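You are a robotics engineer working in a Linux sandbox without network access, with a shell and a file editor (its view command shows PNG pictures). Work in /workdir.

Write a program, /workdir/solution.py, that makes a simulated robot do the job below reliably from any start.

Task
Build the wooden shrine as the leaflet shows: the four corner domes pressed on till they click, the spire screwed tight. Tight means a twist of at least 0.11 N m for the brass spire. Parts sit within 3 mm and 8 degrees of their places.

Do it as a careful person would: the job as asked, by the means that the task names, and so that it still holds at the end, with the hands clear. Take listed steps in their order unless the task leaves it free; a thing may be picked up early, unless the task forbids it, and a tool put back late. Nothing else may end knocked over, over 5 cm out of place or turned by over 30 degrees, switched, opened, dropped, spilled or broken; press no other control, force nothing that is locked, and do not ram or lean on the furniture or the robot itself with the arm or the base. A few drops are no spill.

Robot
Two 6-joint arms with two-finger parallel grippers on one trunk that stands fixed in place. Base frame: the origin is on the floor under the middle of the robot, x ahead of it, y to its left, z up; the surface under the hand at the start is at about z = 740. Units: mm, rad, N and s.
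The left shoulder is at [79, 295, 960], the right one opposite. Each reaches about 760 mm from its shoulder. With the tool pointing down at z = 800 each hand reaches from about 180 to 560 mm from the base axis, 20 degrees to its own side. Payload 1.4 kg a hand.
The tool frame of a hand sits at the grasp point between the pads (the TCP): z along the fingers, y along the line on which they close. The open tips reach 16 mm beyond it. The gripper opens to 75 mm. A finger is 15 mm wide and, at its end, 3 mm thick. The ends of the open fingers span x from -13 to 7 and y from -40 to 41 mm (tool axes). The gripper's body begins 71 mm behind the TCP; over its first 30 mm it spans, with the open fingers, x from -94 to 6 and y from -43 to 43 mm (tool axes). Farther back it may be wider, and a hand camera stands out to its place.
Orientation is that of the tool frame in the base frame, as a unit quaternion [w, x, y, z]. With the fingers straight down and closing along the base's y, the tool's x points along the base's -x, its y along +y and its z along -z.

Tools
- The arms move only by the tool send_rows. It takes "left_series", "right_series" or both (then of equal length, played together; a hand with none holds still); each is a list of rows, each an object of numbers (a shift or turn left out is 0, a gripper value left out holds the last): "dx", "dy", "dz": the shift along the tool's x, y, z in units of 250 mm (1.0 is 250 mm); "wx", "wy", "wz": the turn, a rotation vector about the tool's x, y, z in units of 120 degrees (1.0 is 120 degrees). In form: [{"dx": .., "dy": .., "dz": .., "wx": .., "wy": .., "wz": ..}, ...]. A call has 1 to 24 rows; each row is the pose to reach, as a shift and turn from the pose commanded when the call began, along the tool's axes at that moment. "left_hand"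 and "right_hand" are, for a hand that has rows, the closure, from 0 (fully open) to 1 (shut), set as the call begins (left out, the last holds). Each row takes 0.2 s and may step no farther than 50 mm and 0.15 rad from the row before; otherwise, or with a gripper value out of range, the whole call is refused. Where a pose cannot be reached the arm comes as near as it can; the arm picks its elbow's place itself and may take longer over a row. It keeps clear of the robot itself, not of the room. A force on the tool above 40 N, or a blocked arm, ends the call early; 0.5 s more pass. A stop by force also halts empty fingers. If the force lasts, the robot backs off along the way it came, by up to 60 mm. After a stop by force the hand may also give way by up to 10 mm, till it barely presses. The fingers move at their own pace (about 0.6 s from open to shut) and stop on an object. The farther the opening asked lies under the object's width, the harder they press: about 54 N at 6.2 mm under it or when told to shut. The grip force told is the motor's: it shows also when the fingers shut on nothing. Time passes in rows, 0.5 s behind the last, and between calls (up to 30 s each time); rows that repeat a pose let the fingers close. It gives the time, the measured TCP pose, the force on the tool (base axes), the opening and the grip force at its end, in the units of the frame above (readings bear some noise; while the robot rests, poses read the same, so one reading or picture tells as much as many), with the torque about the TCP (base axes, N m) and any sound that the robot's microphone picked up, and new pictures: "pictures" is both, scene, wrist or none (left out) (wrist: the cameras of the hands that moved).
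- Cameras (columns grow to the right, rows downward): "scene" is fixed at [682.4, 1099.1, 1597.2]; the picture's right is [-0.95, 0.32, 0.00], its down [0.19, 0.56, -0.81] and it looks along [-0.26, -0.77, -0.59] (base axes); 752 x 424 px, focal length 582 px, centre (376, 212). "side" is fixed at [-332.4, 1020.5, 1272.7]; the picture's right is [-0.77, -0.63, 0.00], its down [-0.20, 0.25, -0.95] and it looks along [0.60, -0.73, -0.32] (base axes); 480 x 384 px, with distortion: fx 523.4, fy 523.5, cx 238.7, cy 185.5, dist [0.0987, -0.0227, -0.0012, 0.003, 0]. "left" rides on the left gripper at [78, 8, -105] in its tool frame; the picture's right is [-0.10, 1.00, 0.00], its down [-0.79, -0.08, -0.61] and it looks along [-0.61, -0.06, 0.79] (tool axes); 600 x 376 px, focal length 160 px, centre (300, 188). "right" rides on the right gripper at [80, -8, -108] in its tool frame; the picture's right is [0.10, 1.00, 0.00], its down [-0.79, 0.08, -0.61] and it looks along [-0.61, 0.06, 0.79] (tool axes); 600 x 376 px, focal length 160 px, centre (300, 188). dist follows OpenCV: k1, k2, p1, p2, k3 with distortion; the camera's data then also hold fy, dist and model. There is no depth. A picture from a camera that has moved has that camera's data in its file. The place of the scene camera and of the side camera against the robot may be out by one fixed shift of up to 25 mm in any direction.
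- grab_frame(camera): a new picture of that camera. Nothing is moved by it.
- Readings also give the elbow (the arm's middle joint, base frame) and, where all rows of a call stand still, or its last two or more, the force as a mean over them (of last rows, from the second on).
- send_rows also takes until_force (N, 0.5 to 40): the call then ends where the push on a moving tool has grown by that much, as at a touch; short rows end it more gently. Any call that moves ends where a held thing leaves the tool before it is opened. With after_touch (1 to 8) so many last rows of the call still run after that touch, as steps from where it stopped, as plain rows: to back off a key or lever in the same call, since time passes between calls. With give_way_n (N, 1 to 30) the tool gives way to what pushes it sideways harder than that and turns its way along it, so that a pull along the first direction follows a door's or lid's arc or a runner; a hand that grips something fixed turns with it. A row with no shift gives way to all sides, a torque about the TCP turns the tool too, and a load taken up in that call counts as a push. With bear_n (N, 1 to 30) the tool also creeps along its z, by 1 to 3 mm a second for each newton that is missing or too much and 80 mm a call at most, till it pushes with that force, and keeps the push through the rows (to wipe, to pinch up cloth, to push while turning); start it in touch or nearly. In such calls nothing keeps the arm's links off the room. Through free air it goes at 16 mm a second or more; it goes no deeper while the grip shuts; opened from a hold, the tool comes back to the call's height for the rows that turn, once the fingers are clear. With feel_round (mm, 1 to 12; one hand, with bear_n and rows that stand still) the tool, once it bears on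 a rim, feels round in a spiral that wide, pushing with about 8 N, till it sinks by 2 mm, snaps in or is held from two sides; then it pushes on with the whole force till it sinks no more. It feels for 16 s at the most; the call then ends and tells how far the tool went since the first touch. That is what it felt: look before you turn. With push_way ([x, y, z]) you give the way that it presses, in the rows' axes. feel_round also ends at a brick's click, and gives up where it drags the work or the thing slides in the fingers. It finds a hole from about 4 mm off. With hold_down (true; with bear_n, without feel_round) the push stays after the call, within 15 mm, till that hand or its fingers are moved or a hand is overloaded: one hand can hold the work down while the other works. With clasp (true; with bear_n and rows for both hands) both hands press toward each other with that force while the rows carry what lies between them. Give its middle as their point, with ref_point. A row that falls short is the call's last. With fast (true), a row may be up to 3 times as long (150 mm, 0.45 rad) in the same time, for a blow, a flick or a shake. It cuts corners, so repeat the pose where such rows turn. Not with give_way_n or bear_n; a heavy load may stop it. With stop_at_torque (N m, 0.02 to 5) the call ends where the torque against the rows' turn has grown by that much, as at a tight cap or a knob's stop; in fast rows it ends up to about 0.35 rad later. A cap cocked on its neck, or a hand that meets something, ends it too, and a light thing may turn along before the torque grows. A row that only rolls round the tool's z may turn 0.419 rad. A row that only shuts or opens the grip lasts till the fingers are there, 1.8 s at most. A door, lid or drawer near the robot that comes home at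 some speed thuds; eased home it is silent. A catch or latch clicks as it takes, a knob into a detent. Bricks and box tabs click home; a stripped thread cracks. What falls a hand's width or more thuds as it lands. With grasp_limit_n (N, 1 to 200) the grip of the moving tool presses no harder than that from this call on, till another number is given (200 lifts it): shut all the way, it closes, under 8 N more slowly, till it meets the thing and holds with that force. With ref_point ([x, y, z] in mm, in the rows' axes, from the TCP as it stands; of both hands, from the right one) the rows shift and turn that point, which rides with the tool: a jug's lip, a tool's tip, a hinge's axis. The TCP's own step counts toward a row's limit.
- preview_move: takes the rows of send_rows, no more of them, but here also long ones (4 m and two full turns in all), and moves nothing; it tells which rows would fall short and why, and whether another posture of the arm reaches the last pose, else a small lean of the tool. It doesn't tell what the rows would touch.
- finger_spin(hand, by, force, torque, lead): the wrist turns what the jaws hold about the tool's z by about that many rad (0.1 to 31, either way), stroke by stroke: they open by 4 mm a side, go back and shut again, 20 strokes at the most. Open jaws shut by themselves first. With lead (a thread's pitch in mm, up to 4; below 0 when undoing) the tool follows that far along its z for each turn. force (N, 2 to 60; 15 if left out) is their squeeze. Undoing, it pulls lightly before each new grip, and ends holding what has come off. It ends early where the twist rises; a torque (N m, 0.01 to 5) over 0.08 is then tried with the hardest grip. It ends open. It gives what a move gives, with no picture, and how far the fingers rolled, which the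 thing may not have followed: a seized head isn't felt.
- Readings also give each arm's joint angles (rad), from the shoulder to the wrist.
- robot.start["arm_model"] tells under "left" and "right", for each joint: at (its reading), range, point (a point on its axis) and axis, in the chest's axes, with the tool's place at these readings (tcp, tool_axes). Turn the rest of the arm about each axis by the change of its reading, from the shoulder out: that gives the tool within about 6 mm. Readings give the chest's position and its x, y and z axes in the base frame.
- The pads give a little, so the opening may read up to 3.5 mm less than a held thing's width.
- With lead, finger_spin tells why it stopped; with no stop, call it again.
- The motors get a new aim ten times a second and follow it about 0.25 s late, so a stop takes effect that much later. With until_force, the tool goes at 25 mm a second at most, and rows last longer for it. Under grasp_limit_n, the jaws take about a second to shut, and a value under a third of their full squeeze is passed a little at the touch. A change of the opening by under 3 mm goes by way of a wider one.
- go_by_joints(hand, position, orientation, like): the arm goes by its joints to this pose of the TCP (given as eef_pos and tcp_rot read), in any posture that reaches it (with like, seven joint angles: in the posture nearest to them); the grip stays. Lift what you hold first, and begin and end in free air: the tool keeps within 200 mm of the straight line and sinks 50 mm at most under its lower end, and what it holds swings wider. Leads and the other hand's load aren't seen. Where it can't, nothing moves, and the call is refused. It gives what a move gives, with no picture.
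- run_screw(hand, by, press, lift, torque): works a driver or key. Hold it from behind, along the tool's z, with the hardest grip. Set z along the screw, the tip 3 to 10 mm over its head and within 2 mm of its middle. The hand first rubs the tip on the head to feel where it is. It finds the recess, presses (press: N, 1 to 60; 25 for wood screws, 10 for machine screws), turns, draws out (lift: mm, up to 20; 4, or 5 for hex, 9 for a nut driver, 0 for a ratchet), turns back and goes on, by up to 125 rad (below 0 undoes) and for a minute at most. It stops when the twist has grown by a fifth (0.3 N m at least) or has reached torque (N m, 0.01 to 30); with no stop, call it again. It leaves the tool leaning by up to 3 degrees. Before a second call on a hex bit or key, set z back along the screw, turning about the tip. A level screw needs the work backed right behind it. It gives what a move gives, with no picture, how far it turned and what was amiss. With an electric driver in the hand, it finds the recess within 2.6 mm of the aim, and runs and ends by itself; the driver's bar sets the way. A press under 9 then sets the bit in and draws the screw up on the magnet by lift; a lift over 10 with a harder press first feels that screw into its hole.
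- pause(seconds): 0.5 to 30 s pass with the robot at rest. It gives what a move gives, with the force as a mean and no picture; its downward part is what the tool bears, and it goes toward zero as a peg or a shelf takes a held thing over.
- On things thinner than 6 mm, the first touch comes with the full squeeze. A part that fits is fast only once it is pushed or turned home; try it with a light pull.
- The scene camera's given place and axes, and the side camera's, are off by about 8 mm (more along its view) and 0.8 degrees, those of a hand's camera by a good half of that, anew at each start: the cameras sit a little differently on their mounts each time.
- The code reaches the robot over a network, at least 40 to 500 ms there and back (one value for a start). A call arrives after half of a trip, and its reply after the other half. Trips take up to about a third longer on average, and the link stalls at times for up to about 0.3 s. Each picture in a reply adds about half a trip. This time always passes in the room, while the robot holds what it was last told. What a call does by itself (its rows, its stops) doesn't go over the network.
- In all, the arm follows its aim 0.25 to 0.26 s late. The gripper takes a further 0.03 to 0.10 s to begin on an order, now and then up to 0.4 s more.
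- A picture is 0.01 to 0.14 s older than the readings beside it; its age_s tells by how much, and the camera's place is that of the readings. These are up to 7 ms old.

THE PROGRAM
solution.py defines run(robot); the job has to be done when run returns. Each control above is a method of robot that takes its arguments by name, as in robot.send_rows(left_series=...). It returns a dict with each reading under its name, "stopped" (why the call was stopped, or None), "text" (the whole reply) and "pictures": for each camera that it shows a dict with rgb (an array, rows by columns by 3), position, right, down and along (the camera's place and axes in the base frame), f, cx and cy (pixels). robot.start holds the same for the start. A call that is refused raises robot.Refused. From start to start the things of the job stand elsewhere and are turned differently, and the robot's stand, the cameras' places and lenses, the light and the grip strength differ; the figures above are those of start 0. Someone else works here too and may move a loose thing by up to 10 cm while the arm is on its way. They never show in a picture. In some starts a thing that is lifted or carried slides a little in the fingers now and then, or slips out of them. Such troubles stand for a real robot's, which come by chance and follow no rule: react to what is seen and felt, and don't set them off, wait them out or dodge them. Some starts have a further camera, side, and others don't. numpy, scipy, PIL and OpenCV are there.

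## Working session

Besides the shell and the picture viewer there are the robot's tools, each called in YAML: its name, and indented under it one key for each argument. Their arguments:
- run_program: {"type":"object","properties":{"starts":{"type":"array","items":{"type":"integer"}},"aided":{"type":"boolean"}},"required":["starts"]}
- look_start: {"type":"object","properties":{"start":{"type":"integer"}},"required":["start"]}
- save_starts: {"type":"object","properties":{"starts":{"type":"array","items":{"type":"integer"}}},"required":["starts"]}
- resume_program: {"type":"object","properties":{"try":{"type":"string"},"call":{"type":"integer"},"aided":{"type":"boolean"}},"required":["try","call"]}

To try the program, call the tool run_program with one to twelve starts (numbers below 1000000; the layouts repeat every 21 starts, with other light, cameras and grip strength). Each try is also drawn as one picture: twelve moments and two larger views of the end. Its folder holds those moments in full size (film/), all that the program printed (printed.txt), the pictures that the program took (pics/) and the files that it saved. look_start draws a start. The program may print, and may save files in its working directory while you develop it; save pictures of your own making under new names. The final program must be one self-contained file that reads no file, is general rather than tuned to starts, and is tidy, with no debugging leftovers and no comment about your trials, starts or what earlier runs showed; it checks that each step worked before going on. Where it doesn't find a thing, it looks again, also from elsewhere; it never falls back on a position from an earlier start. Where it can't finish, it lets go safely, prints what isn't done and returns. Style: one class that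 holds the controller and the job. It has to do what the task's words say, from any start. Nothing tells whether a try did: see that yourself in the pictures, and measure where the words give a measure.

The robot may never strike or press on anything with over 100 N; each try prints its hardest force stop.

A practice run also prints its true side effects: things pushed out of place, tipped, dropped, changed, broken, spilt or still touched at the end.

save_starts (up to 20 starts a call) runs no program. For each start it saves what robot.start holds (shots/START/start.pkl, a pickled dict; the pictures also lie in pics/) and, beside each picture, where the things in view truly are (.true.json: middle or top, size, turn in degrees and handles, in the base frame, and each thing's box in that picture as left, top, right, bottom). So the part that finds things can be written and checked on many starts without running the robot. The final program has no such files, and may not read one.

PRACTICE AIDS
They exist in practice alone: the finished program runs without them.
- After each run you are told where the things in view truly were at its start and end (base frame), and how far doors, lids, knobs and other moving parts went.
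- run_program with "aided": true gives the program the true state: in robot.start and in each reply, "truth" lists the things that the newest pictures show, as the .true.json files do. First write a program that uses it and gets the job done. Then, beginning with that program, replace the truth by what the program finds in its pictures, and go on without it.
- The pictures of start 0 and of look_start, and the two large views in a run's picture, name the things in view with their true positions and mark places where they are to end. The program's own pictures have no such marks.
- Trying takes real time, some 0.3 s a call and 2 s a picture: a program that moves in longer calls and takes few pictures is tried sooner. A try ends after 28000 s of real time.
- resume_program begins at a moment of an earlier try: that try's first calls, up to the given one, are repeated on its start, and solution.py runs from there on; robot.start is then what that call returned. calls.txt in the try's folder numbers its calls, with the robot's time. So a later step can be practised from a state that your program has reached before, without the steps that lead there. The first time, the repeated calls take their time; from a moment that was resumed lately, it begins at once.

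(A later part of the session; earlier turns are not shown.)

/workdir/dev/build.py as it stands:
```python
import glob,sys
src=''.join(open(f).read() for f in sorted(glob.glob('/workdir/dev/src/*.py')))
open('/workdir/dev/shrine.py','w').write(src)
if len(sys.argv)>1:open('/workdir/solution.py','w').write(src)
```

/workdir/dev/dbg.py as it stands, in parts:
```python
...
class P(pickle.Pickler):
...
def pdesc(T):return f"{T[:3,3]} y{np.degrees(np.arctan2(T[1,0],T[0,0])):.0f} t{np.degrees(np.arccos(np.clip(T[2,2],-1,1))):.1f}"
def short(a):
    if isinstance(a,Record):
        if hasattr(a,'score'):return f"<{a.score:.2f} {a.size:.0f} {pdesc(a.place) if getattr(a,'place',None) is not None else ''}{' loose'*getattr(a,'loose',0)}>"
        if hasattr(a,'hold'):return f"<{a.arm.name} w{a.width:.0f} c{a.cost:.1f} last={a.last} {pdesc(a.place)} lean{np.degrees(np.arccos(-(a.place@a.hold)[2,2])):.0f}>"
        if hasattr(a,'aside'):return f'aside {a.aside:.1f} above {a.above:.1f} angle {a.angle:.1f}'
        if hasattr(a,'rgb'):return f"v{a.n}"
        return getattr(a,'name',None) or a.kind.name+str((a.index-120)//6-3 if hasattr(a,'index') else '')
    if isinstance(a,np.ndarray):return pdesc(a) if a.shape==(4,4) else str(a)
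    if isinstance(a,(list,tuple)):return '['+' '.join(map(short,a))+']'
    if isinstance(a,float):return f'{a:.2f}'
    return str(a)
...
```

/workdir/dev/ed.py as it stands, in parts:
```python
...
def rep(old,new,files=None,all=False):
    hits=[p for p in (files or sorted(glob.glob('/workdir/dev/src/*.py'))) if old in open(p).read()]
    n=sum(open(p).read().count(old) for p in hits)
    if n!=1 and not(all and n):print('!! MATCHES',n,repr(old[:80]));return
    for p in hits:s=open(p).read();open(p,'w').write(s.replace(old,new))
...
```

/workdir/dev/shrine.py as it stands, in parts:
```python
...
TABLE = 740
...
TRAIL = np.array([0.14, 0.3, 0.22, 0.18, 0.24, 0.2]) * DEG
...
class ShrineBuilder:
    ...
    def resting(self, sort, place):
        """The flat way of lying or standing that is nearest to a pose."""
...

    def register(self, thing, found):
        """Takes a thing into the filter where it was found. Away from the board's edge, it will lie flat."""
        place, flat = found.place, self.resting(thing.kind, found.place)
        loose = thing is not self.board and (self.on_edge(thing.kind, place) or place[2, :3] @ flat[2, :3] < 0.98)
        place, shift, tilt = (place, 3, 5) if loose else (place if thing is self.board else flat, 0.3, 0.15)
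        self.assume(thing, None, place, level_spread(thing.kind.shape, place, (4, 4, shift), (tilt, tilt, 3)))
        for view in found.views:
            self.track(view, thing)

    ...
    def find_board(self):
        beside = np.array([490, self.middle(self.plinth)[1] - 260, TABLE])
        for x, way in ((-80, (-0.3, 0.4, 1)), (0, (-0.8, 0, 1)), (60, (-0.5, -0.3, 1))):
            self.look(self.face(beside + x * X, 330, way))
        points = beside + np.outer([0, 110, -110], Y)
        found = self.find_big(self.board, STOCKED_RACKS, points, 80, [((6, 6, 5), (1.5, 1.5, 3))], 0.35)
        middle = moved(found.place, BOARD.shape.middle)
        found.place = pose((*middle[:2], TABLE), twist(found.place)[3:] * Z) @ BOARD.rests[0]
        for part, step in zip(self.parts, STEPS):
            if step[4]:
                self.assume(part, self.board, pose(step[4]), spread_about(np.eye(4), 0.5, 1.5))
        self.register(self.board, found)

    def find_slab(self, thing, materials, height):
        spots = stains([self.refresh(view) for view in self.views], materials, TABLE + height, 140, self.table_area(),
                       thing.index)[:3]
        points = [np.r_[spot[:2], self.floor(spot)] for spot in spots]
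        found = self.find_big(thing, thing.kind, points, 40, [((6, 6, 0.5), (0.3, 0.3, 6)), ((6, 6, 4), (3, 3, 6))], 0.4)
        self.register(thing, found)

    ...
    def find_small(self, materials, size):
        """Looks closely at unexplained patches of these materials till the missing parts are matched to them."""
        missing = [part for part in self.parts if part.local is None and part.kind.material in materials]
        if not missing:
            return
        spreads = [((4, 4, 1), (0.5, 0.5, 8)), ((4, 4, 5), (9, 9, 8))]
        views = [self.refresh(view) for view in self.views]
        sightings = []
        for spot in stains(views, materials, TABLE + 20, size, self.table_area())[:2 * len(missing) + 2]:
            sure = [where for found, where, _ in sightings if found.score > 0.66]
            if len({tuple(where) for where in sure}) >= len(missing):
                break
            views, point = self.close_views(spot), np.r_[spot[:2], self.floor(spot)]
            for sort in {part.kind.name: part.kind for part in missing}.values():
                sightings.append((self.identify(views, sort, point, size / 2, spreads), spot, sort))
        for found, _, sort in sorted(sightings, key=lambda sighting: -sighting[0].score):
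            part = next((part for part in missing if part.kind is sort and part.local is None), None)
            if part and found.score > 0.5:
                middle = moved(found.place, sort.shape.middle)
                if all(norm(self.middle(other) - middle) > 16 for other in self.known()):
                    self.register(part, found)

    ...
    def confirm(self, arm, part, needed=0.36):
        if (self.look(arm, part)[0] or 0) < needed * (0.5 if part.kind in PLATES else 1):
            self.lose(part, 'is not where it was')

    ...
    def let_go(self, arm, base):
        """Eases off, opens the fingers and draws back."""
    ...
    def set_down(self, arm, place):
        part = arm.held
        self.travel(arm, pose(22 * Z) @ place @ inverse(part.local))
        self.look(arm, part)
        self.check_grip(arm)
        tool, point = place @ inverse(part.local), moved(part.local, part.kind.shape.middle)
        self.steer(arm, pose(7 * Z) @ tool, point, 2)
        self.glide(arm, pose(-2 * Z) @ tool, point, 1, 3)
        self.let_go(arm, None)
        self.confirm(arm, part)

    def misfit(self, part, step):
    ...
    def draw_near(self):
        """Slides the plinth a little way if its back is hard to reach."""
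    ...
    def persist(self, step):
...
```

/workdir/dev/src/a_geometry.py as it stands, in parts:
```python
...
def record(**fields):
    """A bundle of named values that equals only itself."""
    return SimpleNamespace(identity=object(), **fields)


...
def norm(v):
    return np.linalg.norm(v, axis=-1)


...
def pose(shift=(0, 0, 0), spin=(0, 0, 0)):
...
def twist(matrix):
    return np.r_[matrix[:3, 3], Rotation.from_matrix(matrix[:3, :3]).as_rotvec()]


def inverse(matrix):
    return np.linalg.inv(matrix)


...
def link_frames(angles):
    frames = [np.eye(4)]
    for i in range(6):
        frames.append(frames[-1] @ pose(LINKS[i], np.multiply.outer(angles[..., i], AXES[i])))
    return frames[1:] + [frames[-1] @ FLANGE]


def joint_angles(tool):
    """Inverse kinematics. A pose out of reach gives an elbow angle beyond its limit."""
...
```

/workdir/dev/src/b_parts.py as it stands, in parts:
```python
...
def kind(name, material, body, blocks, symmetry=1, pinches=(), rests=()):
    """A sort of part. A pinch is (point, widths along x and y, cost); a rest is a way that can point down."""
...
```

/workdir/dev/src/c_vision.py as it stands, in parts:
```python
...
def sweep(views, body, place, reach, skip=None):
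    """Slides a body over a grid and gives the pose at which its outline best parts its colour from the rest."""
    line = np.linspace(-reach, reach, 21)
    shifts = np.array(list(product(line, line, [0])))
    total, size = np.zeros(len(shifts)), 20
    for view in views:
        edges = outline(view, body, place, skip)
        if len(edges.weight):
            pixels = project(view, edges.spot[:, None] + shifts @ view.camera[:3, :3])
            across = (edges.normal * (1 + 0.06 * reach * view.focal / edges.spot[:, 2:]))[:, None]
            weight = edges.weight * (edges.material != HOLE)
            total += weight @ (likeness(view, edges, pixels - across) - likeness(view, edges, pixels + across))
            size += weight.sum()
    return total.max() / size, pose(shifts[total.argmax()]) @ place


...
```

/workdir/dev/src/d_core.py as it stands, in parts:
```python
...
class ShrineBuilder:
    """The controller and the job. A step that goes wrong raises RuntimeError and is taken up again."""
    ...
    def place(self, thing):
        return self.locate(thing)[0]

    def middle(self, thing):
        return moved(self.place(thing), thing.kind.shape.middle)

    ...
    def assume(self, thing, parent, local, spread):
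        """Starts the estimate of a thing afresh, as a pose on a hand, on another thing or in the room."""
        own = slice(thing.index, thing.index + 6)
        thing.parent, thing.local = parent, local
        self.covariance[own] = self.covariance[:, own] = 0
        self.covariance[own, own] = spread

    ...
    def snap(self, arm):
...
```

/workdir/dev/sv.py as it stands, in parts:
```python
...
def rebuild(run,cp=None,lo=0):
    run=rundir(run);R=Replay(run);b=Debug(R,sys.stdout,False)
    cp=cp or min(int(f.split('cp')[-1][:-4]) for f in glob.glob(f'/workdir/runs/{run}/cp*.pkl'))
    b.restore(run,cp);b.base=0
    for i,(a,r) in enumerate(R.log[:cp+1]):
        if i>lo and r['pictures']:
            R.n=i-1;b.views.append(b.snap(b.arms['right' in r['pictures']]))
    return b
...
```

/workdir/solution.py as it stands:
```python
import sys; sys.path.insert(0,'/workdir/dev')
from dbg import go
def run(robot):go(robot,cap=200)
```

```bash
cd /workdir/dev; cat > fk.py <<'E'
"""fk.py RUNS: the whole job on an ideal robot without pictures"""
from sv import *
class Fake:
    class Refused(Exception):pass
    def __init__(s,b):
        s.b=b;s.n=0;s.last={'clock':0};s.P={a.name:a.aim for a in b.arms};s.O={a.name:a.opening for a in b.arms}
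    def send_rows(s,**k):
        s.n+=1;r=dict(stopped=None,text='heard: snap',clock=s.last['clock'])
        for n in s.P:
            if n+'_series' in k:
                T=[np.eye(4)]+[pose(*(np.array([w[c] for c in ROW_KEYS])*ROW_UNITS).reshape(2,3)) for w in k[n+'_series']]
                for A,B in zip(T,T[1:]):
                    d=twist(inverse(A)@B)
                    if norm(d[:3])>50 or norm(d[3:])>.15:raise s.Refused(str(d))
                s.P[n]=s.P[n]@T[-1];r['clock']+=.6+.2*len(T)
                if n+'_hand' in k:s.O[n]=75*(1-k[n+'_hand']) or s.w
            r.update({n+'_eef_pos':s.P[n][:3,3],n+'_tcp_rot':np.roll(Rotation.from_matrix(s.P[n][:3,:3]).as_quat(),1),n+'_opening':s.O[n],n+'_torque':[0,0,0]})
        s.last=r;return r
def fake(r,cp=None):
    b=rebuild(r,cp,9999);b.out=io.StringIO() if 'v' not in sys.argv else sys.stdout;b.robot=Fake(b);b.o=o=[]
    for st,S in zip(b.steps,STEPS):st.goal=S[2];st.depth=S[3]
    b.look=lambda arm,*t:[.9]*len(t);b.search=lambda *a:None;b.snap=lambda arm:None;b.track=lambda *a:.9
    def take(p,leg):
        b.robot.w=leg.width
        if leg.cost>9.5 or p is b.plinth:o.append(f'{p.kind.name[:3]}:{leg.cost:.0f}{"+"*(not leg.last)}')
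        ShrineBuilder.take(b,p,leg)
    b.take=take;shrine.print=lambda m:o[-1:]==[m[9:]] or o.append(m[9:])
    return b
if __name__=='__main__':
  for r in sys.argv[1:]:
    if r=='v':continue
    b=fake(r);t=time.time();b.draw_near()
    for st in b.steps:
        try:b.persist(st)
        except RuntimeError:
            for a in b.arms:a.held=None
            if st.part and st.part.local is not None:b.o.append(pdesc(b.place(st.part)));b.assume(st.part,st.base,st.goal,np.eye(6));st.done=True
    print(r,f"{time.time()-t:.0f}s clock {b.robot.last['clock']:.0f}",*b.o)
E
python3 fk.py 0 8 3
```

```text
Traceback (most recent call last):
  File "/workdir/dev/fk.py", line 32, in <module>
    b=fake(r);t=time.time();b.draw_near()
                            ~~~~~~~~~~~^^
  File "/workdir/dev/shrine.py", line 1483, in draw_near
    self.register(self.plinth, record(place=self.plinth.local, views=[self.snap(leg.arm)]))
    ~~~~~~~~~~~~~^^^^^^^^^^^^^^^^^^^^^^^^^^^^^^^^^^^^^^^^^^^^^^^^^^^^^^^^^^^^^^^^^^^^^^^^^^
  File "/workdir/dev/dbg.py", line 86, in f
    s.say(name,*[a[i] for i in args if i<len(a)],'->',r);return r
    ~~~~~^^^^^^^^^^^^^^^^^^^^^^^^^^^^^^^^^^^^^^^^^^^^^^^
  File "/workdir/dev/dbg.py", line 34, in say
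    def say(s,*a):print(s.robot.n+s.base,*[short(x) for x in a],file=s.out,flush=True)
                                           ~~~~~^^^
  File "/workdir/dev/dbg.py", line 24, in short
    return getattr(a,'name',None) or a.kind.name+str((a.index-120)//6-3 if hasattr(a,'index') else '')
                                     ^^^^^^
AttributeError: 'types.SimpleNamespace' object has no attribute 'kind'
```

```bash
cd /workdir/dev; python3 - <<'E'
from ed import *
rep("        if hasattr(a,'rgb'):","        if hasattr(a,'place'):return pdesc(a.place)\n        if hasattr(a,'rgb'):",['dbg.py'])
E
python3 fk.py 0 8 3
```

```text
0 62s clock 1191 pli:6 the lamp cannot be lined up. [406.4 -54.7 792.9] y57 t1.0 lar:15+ lar:16+ lar:15+ lar:16+ lar:15+ the large tier does not sit right. lar:16+ lar:16+ lar:16+ lar:18+ lar:17+ the large tier does not sit right. lar:22+ lar:16+ lar:21+ lar:16+ lar:22+ the large tier does not sit right. lar:19+ lar:19+ lar:17+ lar:17+ lar:16+ the large tier does not sit right. lar:23+ the large tier is out of reach. [423.1 345.2 743.6] y-157 t0.8
8 19s clock 849 the lamp cannot be lined up. [ 412.7 -101.5  792. ] y105 t1.0 the lamp cannot be lined up. [ 413.3 -220.6  791.1] y75 t1.2 dom:11 lar:20+ the large tier is out of reach. [396.9  59.5 742.6] y80 t1.0
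3 70s clock 1020 the lamp cannot be lined up. [418.3 -93.8 792.3] y91 t1.0 the lamp cannot be lined up. [ 420.3 -211.7  791.6] y-44 t1.0 the large tier is out of reach. [404.1   7.9 749.4] y6 t0.1 mid:13+ mid:23+ mid:15+ mid:16+ mid:22+ the middle tier does not sit right. mid:18+ mid:16+ mid:15+ the middle tier is out of reach. [374.3  -5.6 742.6] y5 t0.4 spi:13+ spi:13/workdir/dev/dbg.py:21: RuntimeWarning: invalid value encountered in arccos
  if hasattr(a,'hold'):return f"<{a.arm.name} w{a.width:.0f} c{a.cost:.1f} last={a.last} {pdesc(a.place)} lean{np.degrees(np.arccos(-(a.place@a.hold)[2,2])):.0f}>"
```

```bash
cd /workdir/dev; python3 - <<'E'
from ed import *
rep("""        self.let_go(arm, None)
        self.confirm(arm, part)""","""        self.let_go(arm, None)
        self.register(part, self.resting(part.kind, part.local))
        self.confirm(arm, part)""")
rep("""    def register(self, thing, found):""","""    def register(self, thing, place, views=()):""")
rep("place, flat = found.place, self.resting(thing.kind, found.place)","flat = self.resting(thing.kind, place)")
rep("        for view in found.views:\n","        for view in views:\n")
rep("self.register(self.board, found)","self.register(self.board, place, found.views)")
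rep("found.place = pose((*middle[:2], TABLE)","place = pose((*middle[:2], TABLE)")
rep("self.register(thing, found)","self.register(thing, found.place, found.views)")
rep("self.register(part, found)","self.register(part, found.place, found.views)")
rep("record(place=self.plinth.local, views=[self.snap(leg.arm)]))","self.plinth.local, [self.snap(leg.arm)])")
rep("s.O={a.name","s.Q={a.name:a.angles for a in b.arms};s.S={a.name:a.shoulder for a in b.arms};s.O={a.name",['fk.py'])
rep("                s.P[n]=s.P[n]@T[-1]","""                for q in joint_angles(inverse(s.S[n])@s.P[n]@np.array(T)):s.Q[n]=np.clip(s.Q[n],q-TRAIL,q+TRAIL)
                s.P[n]=s.P[n]@T[-1]""",['fk.py'])
rep("            r.update({n+'_eef_pos':s.P[n][:3,3],n+'_tcp_rot':np.roll(Rotation.from_matrix(s.P[n][:3,:3])","            R=s.S[n]@link_frames(s.Q[n])[-1];r.update({n+'_eef_pos':R[:3,3],n+'_tcp_rot':np.roll(Rotation.from_matrix(R[:3,:3])",['fk.py'])
E
python3 build.py; python3 fk.py 0 8 3
```

```text
0 17s clock 701 pli:6 lar:15+
8 21s clock 704 dom:11 lar:20+ lar:13
3 32s clock 714 the large tier is out of reach. [404.1   7.9 749.4] y6 t0.1 mid:13+ spi:13+
```

run_program:
  starts: [0,2,5,6,8,9,10,11,12,13,14,15]
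  aided: true

```text
start 0: the program ran to its end; ended at 784 s after 526 calls; force stops 0; side effects: none; picture: runs/023_start0/film.png
truly, at the start (base frame, mm): shrine plinth middle [479.0, 40.0, 766.0], turned -90.0 degrees; red shrine seat middle [318.0, 36.0, 762.0], turned -103.0 degrees; fretted back screen middle [495.0, -260.0, 808.0], turned -90.0 degrees; side railing middle [420.0, -151.0, 776.0], turned -90.0 degrees; small shrine lamp middle [597.0, -429.0, 758.0], turned -32.0 degrees; side railing middle [420.0, -259.0, 776.0], turned -90.0 degrees; small shrine lamp middle [326.0, -333.0, 767.0], turned 8.0 degrees; shrine pillar middle [575.0, -177.0, 827.0], turned -90.0 degrees; shrine pillar middle [575.0, -229.0, 827.0], turned -90.0 degrees; shrine pillar middle [575.0, -281.0, 827.0], turned -90.0 degrees; shrine pillar middle [575.0, -333.0, 827.0], turned -90.0 degrees; shrine roof middle [520.0, 245.0, 791.0], turned -90.0 degrees; large tower tier middle [374.0, 415.0, 759.0], turned -98.0 degrees; middle tower tier middle [533.0, 448.0, 757.0], turned 25.0 degrees; small tower tier middle [443.0, 432.0, 759.0], turned 99.0 degrees; brass arch crest middle [495.0, -135.0, 772.0], turned -90.0 degrees
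truly, at the end (base frame, mm): shrine plinth middle [451.0, 26.0, 766.0], turned -101.0 degrees; red shrine seat middle [468.0, 22.0, 790.0], turned -101.0 degrees; fretted back screen middle [508.0, 15.0, 829.0], turned -101.0 degrees; side railing middle [477.0, 80.0, 797.0], turned 169.0 degrees; small shrine lamp middle [375.0, -19.0, 794.0], turned 36.0 degrees; side railing middle [456.0, -34.0, 797.0], turned 169.0 degrees; small shrine lamp middle [396.0, 95.0, 794.0], turned 132.0 degrees; shrine pillar middle [523.0, 71.0, 844.0], turned -10.0 degrees; shrine pillar middle [502.0, -43.0, 844.0], turned -12.0 degrees; shrine pillar middle [431.0, 89.0, 844.0], turned -11.0 degrees; shrine pillar middle [410.0, -26.0, 845.0], turned -10.0 degrees; shrine roof middle [466.0, 23.0, 940.0], turned -101.0 degrees; large tower tier middle [374.0, 415.0, 759.0], turned -98.0 degrees; middle tower tier middle [533.0, 449.0, 757.0], turned 24.0 degrees; small tower tier middle [443.0, 432.0, 759.0], turned 99.0 degrees; brass arch crest middle [495.0, -135.0, 772.0], turned -90.0 degrees
the large tier could not be fitted
14 158

start 2: the program ran to its end; ended at 139 s after 67 calls; force stops 0; side effects: none; picture: runs/023_start2/film.png
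truly, at the start (base frame, mm): shrine plinth middle [378.0, -118.0, 762.0], turned -85.0 degrees; red shrine seat middle [605.0, -142.0, 762.0], turned -125.0 degrees; fretted back screen middle [545.0, -410.0, 808.0], turned -90.0 degrees; side railing middle [470.0, -301.0, 776.0], turned -90.0 degrees; small shrine lamp middle [322.0, -342.0, 758.0], turned 80.0 degrees; side railing middle [470.0, -409.0, 776.0], turned -90.0 degrees; small shrine lamp middle [456.0, -565.0, 758.0], turned -41.0 degrees; shrine pillar middle [625.0, -327.0, 827.0], turned -90.0 degrees; shrine pillar middle [625.0, -379.0, 827.0], turned -90.0 degrees; shrine pillar middle [625.0, -431.0, 827.0], turned -90.0 degrees; shrine pillar middle [625.0, -483.0, 827.0], turned -90.0 degrees; shrine roof middle [570.0, 95.0, 791.0], turned -90.0 degrees; large tower tier middle [679.0, 231.0, 756.0], turned 28.0 degrees; middle tower tier middle [315.0, 212.0, 755.0], turned 66.0 degrees; small tower tier middle [583.0, 314.0, 755.0], turned 70.0 degrees; brass arch crest middle [545.0, -285.0, 772.0], turned -90.0 degrees
truly, at the end (base frame, mm): shrine plinth middle [378.0, -118.0, 762.0], turned -85.0 degrees; red shrine seat middle [605.0, -142.0, 762.0], turned -125.0 degrees; fretted back screen middle [545.0, -410.0, 808.0], turned -90.0 degrees; side railing middle [470.0, -301.0, 776.0], turned -90.0 degrees; small shrine lamp middle [322.0, -342.0, 758.0], turned 80.0 degrees; side railing middle [470.0, -409.0, 776.0], turned -90.0 degrees; small shrine lamp middle [456.0, -565.0, 758.0], turned -41.0 degrees; shrine pillar middle [625.0, -327.0, 827.0], turned -90.0 degrees; shrine pillar middle [625.0, -379.0, 827.0], turned -90.0 degrees; shrine pillar middle [625.0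, -431.0, 827.0], turned -90.0 degrees; shrine pillar middle [625.0, -483.0, 827.0], turned -90.0 degrees; shrine roof middle [570.0, 95.0, 791.0], turned -90.0 degrees; large tower tier middle [679.0, 231.0, 756.0], turned 28.0 degrees; middle tower tier middle [315.0, 212.0, 755.0], turned 66.0 degrees; small tower tier middle [583.0, 314.0, 755.0], turned 70.0 degrees; brass arch crest middle [545.0, -285.0, 772.0], turned -90.0 degrees
no place to look from
0 53

start 5: the program ran to its end; ended at 1118 s after 742 calls; force stops 0; side effects: none; picture: runs/023_start5/film.png
truly, at the start (base frame, mm): shrine plinth middle [529.0, -10.0, 766.0], turned -90.0 degrees; red shrine seat middle [326.0, -82.0, 759.0], turned -119.0 degrees; fretted back screen middle [545.0, -310.0, 808.0], turned -90.0 degrees; side railing middle [470.0, -201.0, 776.0], turned -90.0 degrees; small shrine lamp middle [349.0, -378.0, 767.0], turned 21.0 degrees; side railing middle [470.0, -309.0, 776.0], turned -90.0 degrees; small shrine lamp middle [385.0, -167.0, 767.0], turned -16.0 degrees; shrine pillar middle [625.0, -227.0, 827.0], turned -90.0 degrees; shrine pillar middle [625.0, -279.0, 827.0], turned -90.0 degrees; shrine pillar middle [625.0, -331.0, 827.0], turned -90.0 degrees; shrine pillar middle [625.0, -383.0, 827.0], turned -90.0 degrees; shrine roof middle [570.0, 195.0, 791.0], turned -90.0 degrees; large tower tier middle [639.0, 402.0, 757.0], turned 151.0 degrees; middle tower tier middle [488.0, 336.0, 759.0], turned -180.0 degrees; small tower tier middle [374.0, -5.0, 759.0], turned -99.0 degrees; brass arch crest middle [545.0, -185.0, 772.0], turned -90.0 degrees
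truly, at the end (base frame, mm): shrine plinth middle [501.0, -34.0, 766.0], turned -90.0 degrees; red shrine seat middle [519.0, -34.0, 790.0], turned -90.0 degrees; fretted back screen middle [545.0, -310.0, 808.0], turned -90.0 degrees; side railing middle [517.0, 24.0, 797.0], turned -180.0 degrees; small shrine lamp middle [435.0, -92.0, 794.0], turned 129.0 degrees; side railing middle [517.0, -92.0, 797.0], turned 0.0 degrees; small shrine lamp middle [435.0, 23.0, 794.0], turned 60.0 degrees; shrine pillar middle [564.0, 24.0, 844.0], turned -89.0 degrees; shrine pillar middle [565.0, -92.0, 844.0], turned -89.0 degrees; shrine pillar middle [470.0, 24.0, 844.0], turned -89.0 degrees; shrine pillar middle [471.0, -92.0, 844.0], turned -90.0 degrees; shrine roof middle [517.0, -34.0, 940.0], turned -90.0 degrees; large tower tier middle [517.0, -34.0, 920.0], turned -90.0 degrees; middle tower tier middle [517.0, -34.0, 940.0], turned 90.0 degrees; small tower tier middle [517.0, -34.0, 960.0], turned -90.0 degrees; brass arch crest middle [545.0, -185.0, 772.0], turned -90.0 degrees
18 188

start 6: the program ran to its end; ended at 926 s after 549 calls; force stops 0; side effects: none; picture: runs/023_start6/film.png
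truly, at the start (base frame, mm): shrine plinth middle [429.0, -160.0, 766.0], turned -90.0 degrees; red shrine seat middle [348.0, -550.0, 762.0], turned -97.0 degrees; fretted back screen middle [445.0, -460.0, 808.0], turned -90.0 degrees; side railing middle [370.0, -351.0, 776.0], turned -90.0 degrees; small shrine lamp middle [211.0, -225.0, 758.0], turned 146.0 degrees; side railing middle [370.0, -459.0, 776.0], turned -90.0 degrees; small shrine lamp middle [415.0, -579.0, 758.0], turned -154.0 degrees; shrine pillar middle [525.0, -377.0, 827.0], turned -90.0 degrees; shrine pillar middle [525.0, -429.0, 827.0], turned -90.0 degrees; shrine pillar middle [525.0, -481.0, 827.0], turned -90.0 degrees; shrine pillar middle [525.0, -533.0, 827.0], turned -90.0 degrees; shrine roof middle [380.0, 40.0, 791.0], turned 17.0 degrees; large tower tier middle [501.0, 244.0, 758.0], turned -122.0 degrees; middle tower tier middle [681.0, 170.0, 750.0], turned 32.0 degrees; small tower tier middle [312.0, 212.0, 759.0], turned -65.0 degrees; brass arch crest middle [445.0, -335.0, 772.0], turned -90.0 degrees
truly, at the end (base frame, mm): shrine plinth middle [429.0, -160.0, 766.0], turned -90.0 degrees; red shrine seat middle [447.0, -160.0, 790.0], turned 90.0 degrees; fretted back screen middle [487.0, -160.0, 829.0], turned 90.0 degrees; side railing middle [445.0, -102.0, 797.0], turned 0.0 degrees; small shrine lamp middle [363.0, -103.0, 794.0], turned -168.0 degrees; side railing middle [445.0, -218.0, 797.0], turned 0.0 degrees; small shrine lamp middle [363.0, -218.0, 794.0], turned -38.0 degrees; shrine pillar middle [492.0, -102.0, 844.0], turned 0.0 degrees; shrine pillar middle [492.0, -217.0, 845.0], turned 0.0 degrees; shrine pillar middle [398.0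, -102.0, 845.0], turned -89.0 degrees; shrine pillar middle [398.0, -218.0, 844.0], turned -90.0 degrees; shrine roof middle [445.0, -160.0, 940.0], turned -90.0 degrees; large tower tier middle [501.0, 245.0, 758.0], turned -122.0 degrees; middle tower tier middle [681.0, 170.0, 750.0], turned 32.0 degrees; small tower tier middle [312.0, 212.0, 759.0], turned -65.0 degrees; brass arch crest middle [445.0, -335.0, 772.0], turned -90.0 degrees
the large tier could not be fitted
13 186

start 8: the program ran to its end; ended at 1188 s after 784 calls; force stops 0; side effects: none; picture: runs/023_start8/film.png
truly, at the start (base frame, mm): shrine plinth middle [479.0, -160.0, 766.0], turned -90.0 degrees; red shrine seat middle [279.0, -449.0, 760.0], turned -47.0 degrees; fretted back screen middle [495.0, -460.0, 808.0], turned -90.0 degrees; side railing middle [420.0, -351.0, 776.0], turned -90.0 degrees; small shrine lamp middle [373.0, -340.0, 767.0], turned 35.0 degrees; side railing middle [420.0, -459.0, 776.0], turned -90.0 degrees; small shrine lamp middle [529.0, -513.0, 767.0], turned 170.0 degrees; shrine pillar middle [575.0, -377.0, 827.0], turned -90.0 degrees; shrine pillar middle [575.0, -429.0, 827.0], turned -90.0 degrees; shrine pillar middle [575.0, -481.0, 827.0], turned -90.0 degrees; shrine pillar middle [575.0, -533.0, 827.0], turned -90.0 degrees; shrine roof middle [520.0, 45.0, 791.0], turned -90.0 degrees; large tower tier middle [567.0, 221.0, 759.0], turned 23.0 degrees; middle tower tier middle [442.0, 176.0, 759.0], turned 178.0 degrees; small tower tier middle [326.0, 209.0, 759.0], turned 175.0 degrees; brass arch crest middle [495.0, -335.0, 772.0], turned -90.0 degrees
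truly, at the end (base frame, mm): shrine plinth middle [478.0, -160.0, 766.0], turned -92.0 degrees; red shrine seat middle [495.0, -160.0, 790.0], turned -91.0 degrees; fretted back screen middle [540.0, -162.0, 829.0], turned 88.0 degrees; side railing middle [495.0, -102.0, 797.0], turned -2.0 degrees; small shrine lamp middle [413.0, -100.0, 794.0], turned 138.0 degrees; side railing middle [492.0, -218.0, 797.0], turned -2.0 degrees; small shrine lamp middle [410.0, -217.0, 794.0], turned -115.0 degrees; shrine pillar middle [542.0, -104.0, 844.0], turned -2.0 degrees; shrine pillar middle [539.0, -220.0, 844.0], turned -90.0 degrees; shrine pillar middle [448.0, -101.0, 844.0], turned -92.0 degrees; shrine pillar middle [445.0, -217.0, 844.0], turned -91.0 degrees; shrine roof middle [493.0, -161.0, 940.0], turned -91.0 degrees; large tower tier middle [493.0, -160.0, 920.0], turned 89.0 degrees; middle tower tier middle [493.0, -161.0, 940.0], turned 89.0 degrees; small tower tier middle [493.0, -160.0, 960.0], turned 88.0 degrees; brass arch crest middle [440.0, -159.0, 920.0], turned -91.0 degrees
17 196

start 9: the program ran to its end; ended at 1550 s after 799 calls; force stops 0; side effects: none; picture: runs/023_start9/film.png
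truly, at the start (base frame, mm): shrine plinth middle [368.0, -61.0, 766.0], turned 97.0 degrees; red shrine seat middle [280.0, -369.0, 760.0], turned 46.0 degrees; fretted back screen middle [495.0, -360.0, 808.0], turned -90.0 degrees; side railing middle [420.0, -251.0, 776.0], turned -90.0 degrees; small shrine lamp middle [428.0, -535.0, 758.0], turned 70.0 degrees; side railing middle [420.0, -359.0, 776.0], turned -90.0 degrees; small shrine lamp middle [390.0, -420.0, 767.0], turned -22.0 degrees; shrine pillar middle [575.0, -277.0, 827.0], turned -90.0 degrees; shrine pillar middle [575.0, -329.0, 827.0], turned -90.0 degrees; shrine pillar middle [575.0, -381.0, 827.0], turned -90.0 degrees; shrine pillar middle [575.0, -433.0, 827.0], turned -90.0 degrees; shrine roof middle [520.0, 145.0, 791.0], turned -90.0 degrees; large tower tier middle [551.0, 335.0, 759.0], turned -111.0 degrees; middle tower tier middle [291.0, 99.0, 759.0], turned -162.0 degrees; small tower tier middle [570.0, -74.0, 759.0], turned 38.0 degrees; brass arch crest middle [495.0, -235.0, 772.0], turned -90.0 degrees
truly, at the end (base frame, mm): shrine plinth middle [368.0, -61.0, 766.0], turned 97.0 degrees; red shrine seat middle [350.0, -63.0, 790.0], turned 97.0 degrees; fretted back screen middle [310.0, -68.0, 829.0], turned 97.0 degrees; side railing middle [359.0, -121.0, 797.0], turned -173.0 degrees; small shrine lamp middle [426.0, 4.0, 794.0], turned 170.0 degrees; side railing middle [345.0, -5.0, 797.0], turned 7.0 degrees; small shrine lamp middle [440.0, -111.0, 794.0], turned -30.0 degrees; shrine pillar middle [312.0, -126.0, 844.0], turned 7.0 degrees; shrine pillar middle [298.0, -11.0, 844.0], turned 7.0 degrees; shrine pillar middle [406.0, -115.0, 844.0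], turned -83.0 degrees; shrine pillar middle [392.0, 0.0, 844.0], turned -83.0 degrees; shrine roof middle [352.0, -63.0, 940.0], turned 97.0 degrees; large tower tier middle [352.0, -63.0, 920.0], turned 97.0 degrees; middle tower tier middle [352.0, -63.0, 940.0], turned -83.0 degrees; small tower tier middle [352.0, -63.0, 960.0], turned 97.0 degrees; brass arch crest middle [405.0, -57.0, 920.0], turned 97.0 degrees
20 230

start 10: the program ran to its end; ended at 619 s after 288 calls; force stops 0; side effects: none; picture: runs/023_start10/film.png
truly, at the start (base frame, mm): shrine plinth middle [429.0, 40.0, 766.0], turned -90.0 degrees; red shrine seat middle [294.0, -51.0, 762.0], turned 79.0 degrees; fretted back screen middle [445.0, -260.0, 808.0], turned -90.0 degrees; side railing middle [370.0, -151.0, 776.0], turned -90.0 degrees; small shrine lamp middle [587.0, -321.0, 750.0], turned 91.0 degrees; side railing middle [370.0, -259.0, 776.0], turned -90.0 degrees; small shrine lamp middle [208.0, -12.0, 758.0], turned -116.0 degrees; shrine pillar middle [525.0, -177.0, 827.0], turned -90.0 degrees; shrine pillar middle [525.0, -229.0, 827.0], turned -90.0 degrees; shrine pillar middle [525.0, -281.0, 827.0], turned -90.0 degrees; shrine pillar middle [525.0, -333.0, 827.0], turned -90.0 degrees; shrine roof middle [467.0, 220.0, 791.0], turned -8.0 degrees; large tower tier middle [670.0, 288.0, 750.0], turned -8.0 degrees; middle tower tier middle [387.0, 419.0, 759.0], turned 166.0 degrees; small tower tier middle [278.0, 377.0, 759.0], turned 52.0 degrees; brass arch crest middle [445.0, -135.0, 772.0], turned -90.0 degrees
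truly, at the end (base frame, mm): shrine plinth middle [428.0, 40.0, 766.0], turned -89.0 degrees; red shrine seat middle [446.0, 40.0, 790.0], turned 91.0 degrees; fretted back screen middle [491.0, 41.0, 829.0], turned -90.0 degrees; side railing middle [444.0, 99.0, 797.0], turned 1.0 degrees; small shrine lamp middle [587.0, -321.0, 750.0], turned 91.0 degrees; side railing middle [445.0, -18.0, 797.0], turned -179.0 degrees; small shrine lamp middle [362.0, 98.0, 794.0], turned -60.0 degrees; shrine pillar middle [525.0, -177.0, 827.0], turned -90.0 degrees; shrine pillar middle [525.0, -229.0, 827.0], turned -90.0 degrees; shrine pillar middle [525.0, -281.0, 827.0], turned -90.0 degrees; shrine pillar middle [525.0, -333.0, 827.0], turned -90.0 degrees; shrine roof middle [467.0, 220.0, 791.0], turned -8.0 degrees; large tower tier middle [670.0, 288.0, 750.0], turned -8.0 degrees; middle tower tier middle [387.0, 419.0, 759.0], turned 166.0 degrees; small tower tier middle [278.0, 377.0, 759.0], turned 52.0 degrees; brass arch crest middle [445.0, -135.0, 772.0], turned -90.0 degrees
the pillar could not be fitted
5 194

start 11: the program ran to its end; ended at 700 s after 402 calls; force stops 0; side effects: shrine dome is still touched; picture: runs/023_start11/film.png
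truly, at the start (base frame, mm): shrine plinth middle [500.0, -93.0, 766.0], turned -179.0 degrees; red shrine seat middle [364.0, -40.0, 762.0], turned 6.0 degrees; fretted back screen middle [495.0, -360.0, 808.0], turned -90.0 degrees; side railing middle [420.0, -251.0, 776.0], turned -90.0 degrees; small shrine lamp middle [327.0, -414.0, 767.0], turned -56.0 degrees; side railing middle [420.0, -359.0, 776.0], turned -90.0 degrees; small shrine lamp middle [364.0, -144.0, 767.0], turned -10.0 degrees; shrine pillar middle [575.0, -277.0, 827.0], turned -90.0 degrees; shrine pillar middle [575.0, -329.0, 827.0], turned -90.0 degrees; shrine pillar middle [575.0, -381.0, 827.0], turned -90.0 degrees; shrine pillar middle [575.0, -433.0, 827.0], turned -90.0 degrees; shrine roof middle [520.0, 145.0, 791.0], turned -90.0 degrees; large tower tier middle [631.0, 337.0, 755.0], turned 90.0 degrees; middle tower tier middle [451.0, 308.0, 759.0], turned -127.0 degrees; small tower tier middle [356.0, 261.0, 759.0], turned -145.0 degrees; brass arch crest middle [495.0, -235.0, 772.0], turned -90.0 degrees
truly, at the end (base frame, mm): shrine plinth middle [500.0, -93.0, 766.0], turned -179.0 degrees; red shrine seat middle [500.0, -111.0, 790.0], turned 1.0 degrees; fretted back screen middle [500.0, -156.0, 829.0], turned 1.0 degrees; side railing middle [442.0, -110.0, 797.0], turned 91.0 degrees; small shrine lamp middle [441.0, -29.0, 794.0], turned 65.0 degrees; side railing middle [420.0, -359.0, 776.0], turned -90.0 degrees; small shrine lamp middle [556.0, -26.0, 794.0], turned -88.0 degrees; shrine pillar middle [559.0, -155.0, 844.0], turned -89.0 degrees; shrine pillar middle [443.0, -157.0, 844.0], turned -88.0 degrees; shrine pillar middle [557.0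, -61.0, 844.0], turned -89.0 degrees; shrine pillar middle [441.0, -63.0, 845.0], turned -89.0 degrees; shrine roof middle [499.0, -109.0, 940.0], turned -179.0 degrees; large tower tier middle [631.0, 337.0, 755.0], turned 90.0 degrees; middle tower tier middle [451.0, 308.0, 759.0], turned -127.0 degrees; small tower tier middle [356.0, 261.0, 759.0], turned -145.0 degrees; brass arch crest middle [495.0, -235.0, 772.0], turned -90.0 degrees
the dome could not be fitted
10 142

start 12: the program ran to its end; ended at 1192 s after 723 calls; force stops 0; side effects: none; picture: runs/023_start12/film.png
truly, at the start (base frame, mm): shrine plinth middle [429.0, -160.0, 766.0], turned -90.0 degrees; red shrine seat middle [292.0, -191.0, 762.0], turned -176.0 degrees; fretted back screen middle [445.0, -460.0, 808.0], turned -90.0 degrees; side railing middle [370.0, -351.0, 776.0], turned -90.0 degrees; small shrine lamp middle [406.0, -571.0, 758.0], turned -19.0 degrees; side railing middle [370.0, -459.0, 776.0], turned -90.0 degrees; small shrine lamp middle [305.0, -534.0, 767.0], turned 119.0 degrees; shrine pillar middle [525.0, -377.0, 827.0], turned -90.0 degrees; shrine pillar middle [525.0, -429.0, 827.0], turned -90.0 degrees; shrine pillar middle [525.0, -481.0, 827.0], turned -90.0 degrees; shrine pillar middle [525.0, -533.0, 827.0], turned -90.0 degrees; shrine roof middle [470.0, 45.0, 791.0], turned -90.0 degrees; large tower tier middle [453.0, 270.0, 755.0], turned 151.0 degrees; middle tower tier middle [245.0, 189.0, 759.0], turned -74.0 degrees; small tower tier middle [351.0, 166.0, 759.0], turned -126.0 degrees; brass arch crest middle [445.0, -335.0, 772.0], turned -90.0 degrees
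truly, at the end (base frame, mm): shrine plinth middle [429.0, -160.0, 766.0], turned -90.0 degrees; red shrine seat middle [448.0, -160.0, 790.0], turned 90.0 degrees; fretted back screen middle [488.0, -160.0, 829.0], turned 90.0 degrees; side railing middle [445.0, -102.0, 797.0], turned 0.0 degrees; small shrine lamp middle [363.0, -218.0, 794.0], turned -24.0 degrees; side railing middle [445.0, -218.0, 797.0], turned 0.0 degrees; small shrine lamp middle [363.0, -102.0, 794.0], turned 134.0 degrees; shrine pillar middle [492.0, -102.0, 844.0], turned 0.0 degrees; shrine pillar middle [492.0, -218.0, 844.0], turned -90.0 degrees; shrine pillar middle [398.0, -102.0, 844.0], turned -89.0 degrees; shrine pillar middle [398.0, -218.0, 844.0], turned -90.0 degrees; shrine roof middle [446.0, -160.0, 940.0], turned -90.0 degrees; large tower tier middle [445.0, -160.0, 920.0], turned 90.0 degrees; middle tower tier middle [445.0, -160.0, 940.0], turned -90.0 degrees; small tower tier middle [445.0, -161.0, 960.0], turned -90.0 degrees; brass arch crest middle [392.0, -161.0, 920.0], turned -90.0 degrees
19 231

start 13: the program ran to its end; ended at 611 s after 239 calls; force stops 0; side effects: none; picture: runs/023_start13/film.png
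truly, at the start (base frame, mm): shrine plinth middle [479.0, -110.0, 766.0], turned -90.0 degrees; red shrine seat middle [344.0, -226.0, 762.0], turned 85.0 degrees; fretted back screen middle [495.0, -410.0, 808.0], turned -90.0 degrees; side railing middle [420.0, -301.0, 776.0], turned -90.0 degrees; small shrine lamp middle [516.0, -495.0, 767.0], turned -31.0 degrees; side railing middle [420.0, -409.0, 776.0], turned -90.0 degrees; small shrine lamp middle [460.0, -224.0, 767.0], turned -62.0 degrees; shrine pillar middle [575.0, -327.0, 827.0], turned -90.0 degrees; shrine pillar middle [575.0, -379.0, 827.0], turned -90.0 degrees; shrine pillar middle [575.0, -431.0, 827.0], turned -90.0 degrees; shrine pillar middle [575.0, -483.0, 827.0], turned -90.0 degrees; shrine roof middle [520.0, 95.0, 791.0], turned -90.0 degrees; large tower tier middle [664.0, 192.0, 750.0], turned -56.0 degrees; middle tower tier middle [421.0, 247.0, 759.0], turned -30.0 degrees; small tower tier middle [405.0, 116.0, 759.0], turned 56.0 degrees; brass arch crest middle [495.0, -285.0, 772.0], turned -90.0 degrees
truly, at the end (base frame, mm): shrine plinth middle [479.0, -110.0, 766.0], turned -90.0 degrees; red shrine seat middle [478.0, -80.0, 796.0], turned 55.0 degrees; fretted back screen middle [550.0, -113.0, 786.0], turned 54.0 degrees; side railing middle [420.0, -301.0, 776.0], turned -90.0 degrees; small shrine lamp middle [516.0, -495.0, 767.0], turned -31.0 degrees; side railing middle [420.0, -409.0, 776.0], turned -90.0 degrees; small shrine lamp middle [460.0, -224.0, 767.0], turned -62.0 degrees; shrine pillar middle [575.0, -327.0, 827.0], turned -90.0 degrees; shrine pillar middle [575.0, -379.0, 827.0], turned -90.0 degrees; shrine pillar middle [575.0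, -431.0, 827.0], turned -90.0 degrees; shrine pillar middle [575.0, -483.0, 827.0], turned -90.0 degrees; shrine roof middle [520.0, 95.0, 791.0], turned -90.0 degrees; large tower tier middle [664.0, 192.0, 750.0], turned -56.0 degrees; middle tower tier middle [421.0, 247.0, 759.0], turned -30.0 degrees; small tower tier middle [405.0, 116.0, 759.0], turned 56.0 degrees; brass arch crest middle [495.0, -285.0, 772.0], turned -90.0 degrees
out of time
0 166

start 14: the program ran to its end; ended at 25 s after 13 calls; force stops 0; side effects: none; picture: runs/023_start14/film.png
truly, at the start (base frame, mm): shrine plinth middle [529.0, -103.0, 766.0], turned -90.0 degrees; red shrine seat middle [667.0, -556.0, 753.0], turned 173.0 degrees; fretted back screen middle [543.0, -404.0, 808.0], turned -90.0 degrees; side railing middle [469.0, -294.0, 776.0], turned -90.0 degrees; small shrine lamp middle [414.0, -136.0, 767.0], turned 31.0 degrees; side railing middle [468.0, -402.0, 776.0], turned -90.0 degrees; small shrine lamp middle [394.0, -536.0, 750.0], turned -18.0 degrees; shrine pillar middle [624.0, -321.0, 827.0], turned -90.0 degrees; shrine pillar middle [623.0, -373.0, 827.0], turned -90.0 degrees; shrine pillar middle [623.0, -425.0, 827.0], turned -90.0 degrees; shrine pillar middle [623.0, -477.0, 827.0], turned -90.0 degrees; shrine roof middle [571.0, 101.0, 791.0], turned -90.0 degrees; large tower tier middle [512.0, 278.0, 759.0], turned 79.0 degrees; middle tower tier middle [323.0, 196.0, 756.0], turned 60.0 degrees; small tower tier middle [394.0, 55.0, 759.0], turned -85.0 degrees; brass arch crest middle [544.0, -279.0, 772.0], turned -90.0 degrees
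truly, at the end (base frame, mm): shrine plinth middle [529.0, -103.0, 766.0], turned -90.0 degrees; red shrine seat middle [667.0, -556.0, 753.0], turned 173.0 degrees; fretted back screen middle [543.0, -404.0, 808.0], turned -90.0 degrees; side railing middle [469.0, -294.0, 776.0], turned -90.0 degrees; small shrine lamp middle [414.0, -136.0, 767.0], turned 31.0 degrees; side railing middle [468.0, -402.0, 776.0], turned -90.0 degrees; small shrine lamp middle [394.0, -536.0, 750.0], turned -18.0 degrees; shrine pillar middle [624.0, -321.0, 827.0], turned -90.0 degrees; shrine pillar middle [623.0, -373.0, 827.0], turned -90.0 degrees; shrine pillar middle [623.0, -425.0, 827.0], turned -90.0 degrees; shrine pillar middle [623.0, -477.0, 827.0], turned -90.0 degrees; shrine roof middle [571.0, 101.0, 791.0], turned -90.0 degrees; large tower tier middle [512.0, 278.0, 759.0], turned 79.0 degrees; middle tower tier middle [323.0, 196.0, 756.0], turned 60.0 degrees; small tower tier middle [394.0, 55.0, 759.0], turned -85.0 degrees; brass arch crest middle [544.0, -279.0, 772.0], turned -90.0 degrees
the plinth was not found
0 11

start 15: the program ran to its end; ended at 765 s after 453 calls; force stops 0; side effects: none; picture: runs/023_start15/film.png
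truly, at the start (base frame, mm): shrine plinth middle [529.0, -10.0, 766.0], turned -90.0 degrees; red shrine seat middle [385.0, -60.0, 762.0], turned -4.0 degrees; fretted back screen middle [545.0, -310.0, 808.0], turned -90.0 degrees; side railing middle [470.0, -201.0, 776.0], turned -90.0 degrees; small shrine lamp middle [511.0, -442.0, 758.0], turned 180.0 degrees; side railing middle [470.0, -309.0, 776.0], turned -90.0 degrees; small shrine lamp middle [307.0, -164.0, 750.0], turned -88.0 degrees; shrine pillar middle [625.0, -227.0, 827.0], turned -90.0 degrees; shrine pillar middle [625.0, -279.0, 827.0], turned -90.0 degrees; shrine pillar middle [625.0, -331.0, 827.0], turned -90.0 degrees; shrine pillar middle [625.0, -383.0, 827.0], turned -90.0 degrees; shrine roof middle [570.0, 195.0, 791.0], turned -90.0 degrees; large tower tier middle [774.0, 290.0, 750.0], turned 97.0 degrees; middle tower tier middle [359.0, 309.0, 759.0], turned -22.0 degrees; small tower tier middle [389.0, 20.0, 759.0], turned -152.0 degrees; brass arch crest middle [545.0, -185.0, 772.0], turned -90.0 degrees
truly, at the end (base frame, mm): shrine plinth middle [529.0, -10.0, 766.0], turned -90.0 degrees; red shrine seat middle [547.0, -10.0, 790.0], turned -90.0 degrees; fretted back screen middle [545.0, -310.0, 808.0], turned -90.0 degrees; side railing middle [545.0, 48.0, 797.0], turned 180.0 degrees; small shrine lamp middle [463.0, -68.0, 794.0], turned -134.0 degrees; side railing middle [545.0, -68.0, 797.0], turned 0.0 degrees; small shrine lamp middle [463.0, 48.0, 794.0], turned 124.0 degrees; shrine pillar middle [592.0, 48.0, 844.0], turned -90.0 degrees; shrine pillar middle [592.0, -68.0, 844.0], turned -90.0 degrees; shrine pillar middle [498.0, 48.0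, 844.0], turned -90.0 degrees; shrine pillar middle [498.0, -68.0, 844.0], turned -90.0 degrees; shrine roof middle [545.0, -10.0, 940.0], turned -90.0 degrees; large tower tier middle [774.0, 290.0, 750.0], turned 97.0 degrees; middle tower tier middle [359.0, 309.0, 759.0], turned -22.0 degrees; small tower tier middle [389.0, 20.0, 759.0], turned -152.0 degrees; brass arch crest middle [545.0, -185.0, 772.0], turned -90.0 degrees
the large tier could not be fitted
14 208
```

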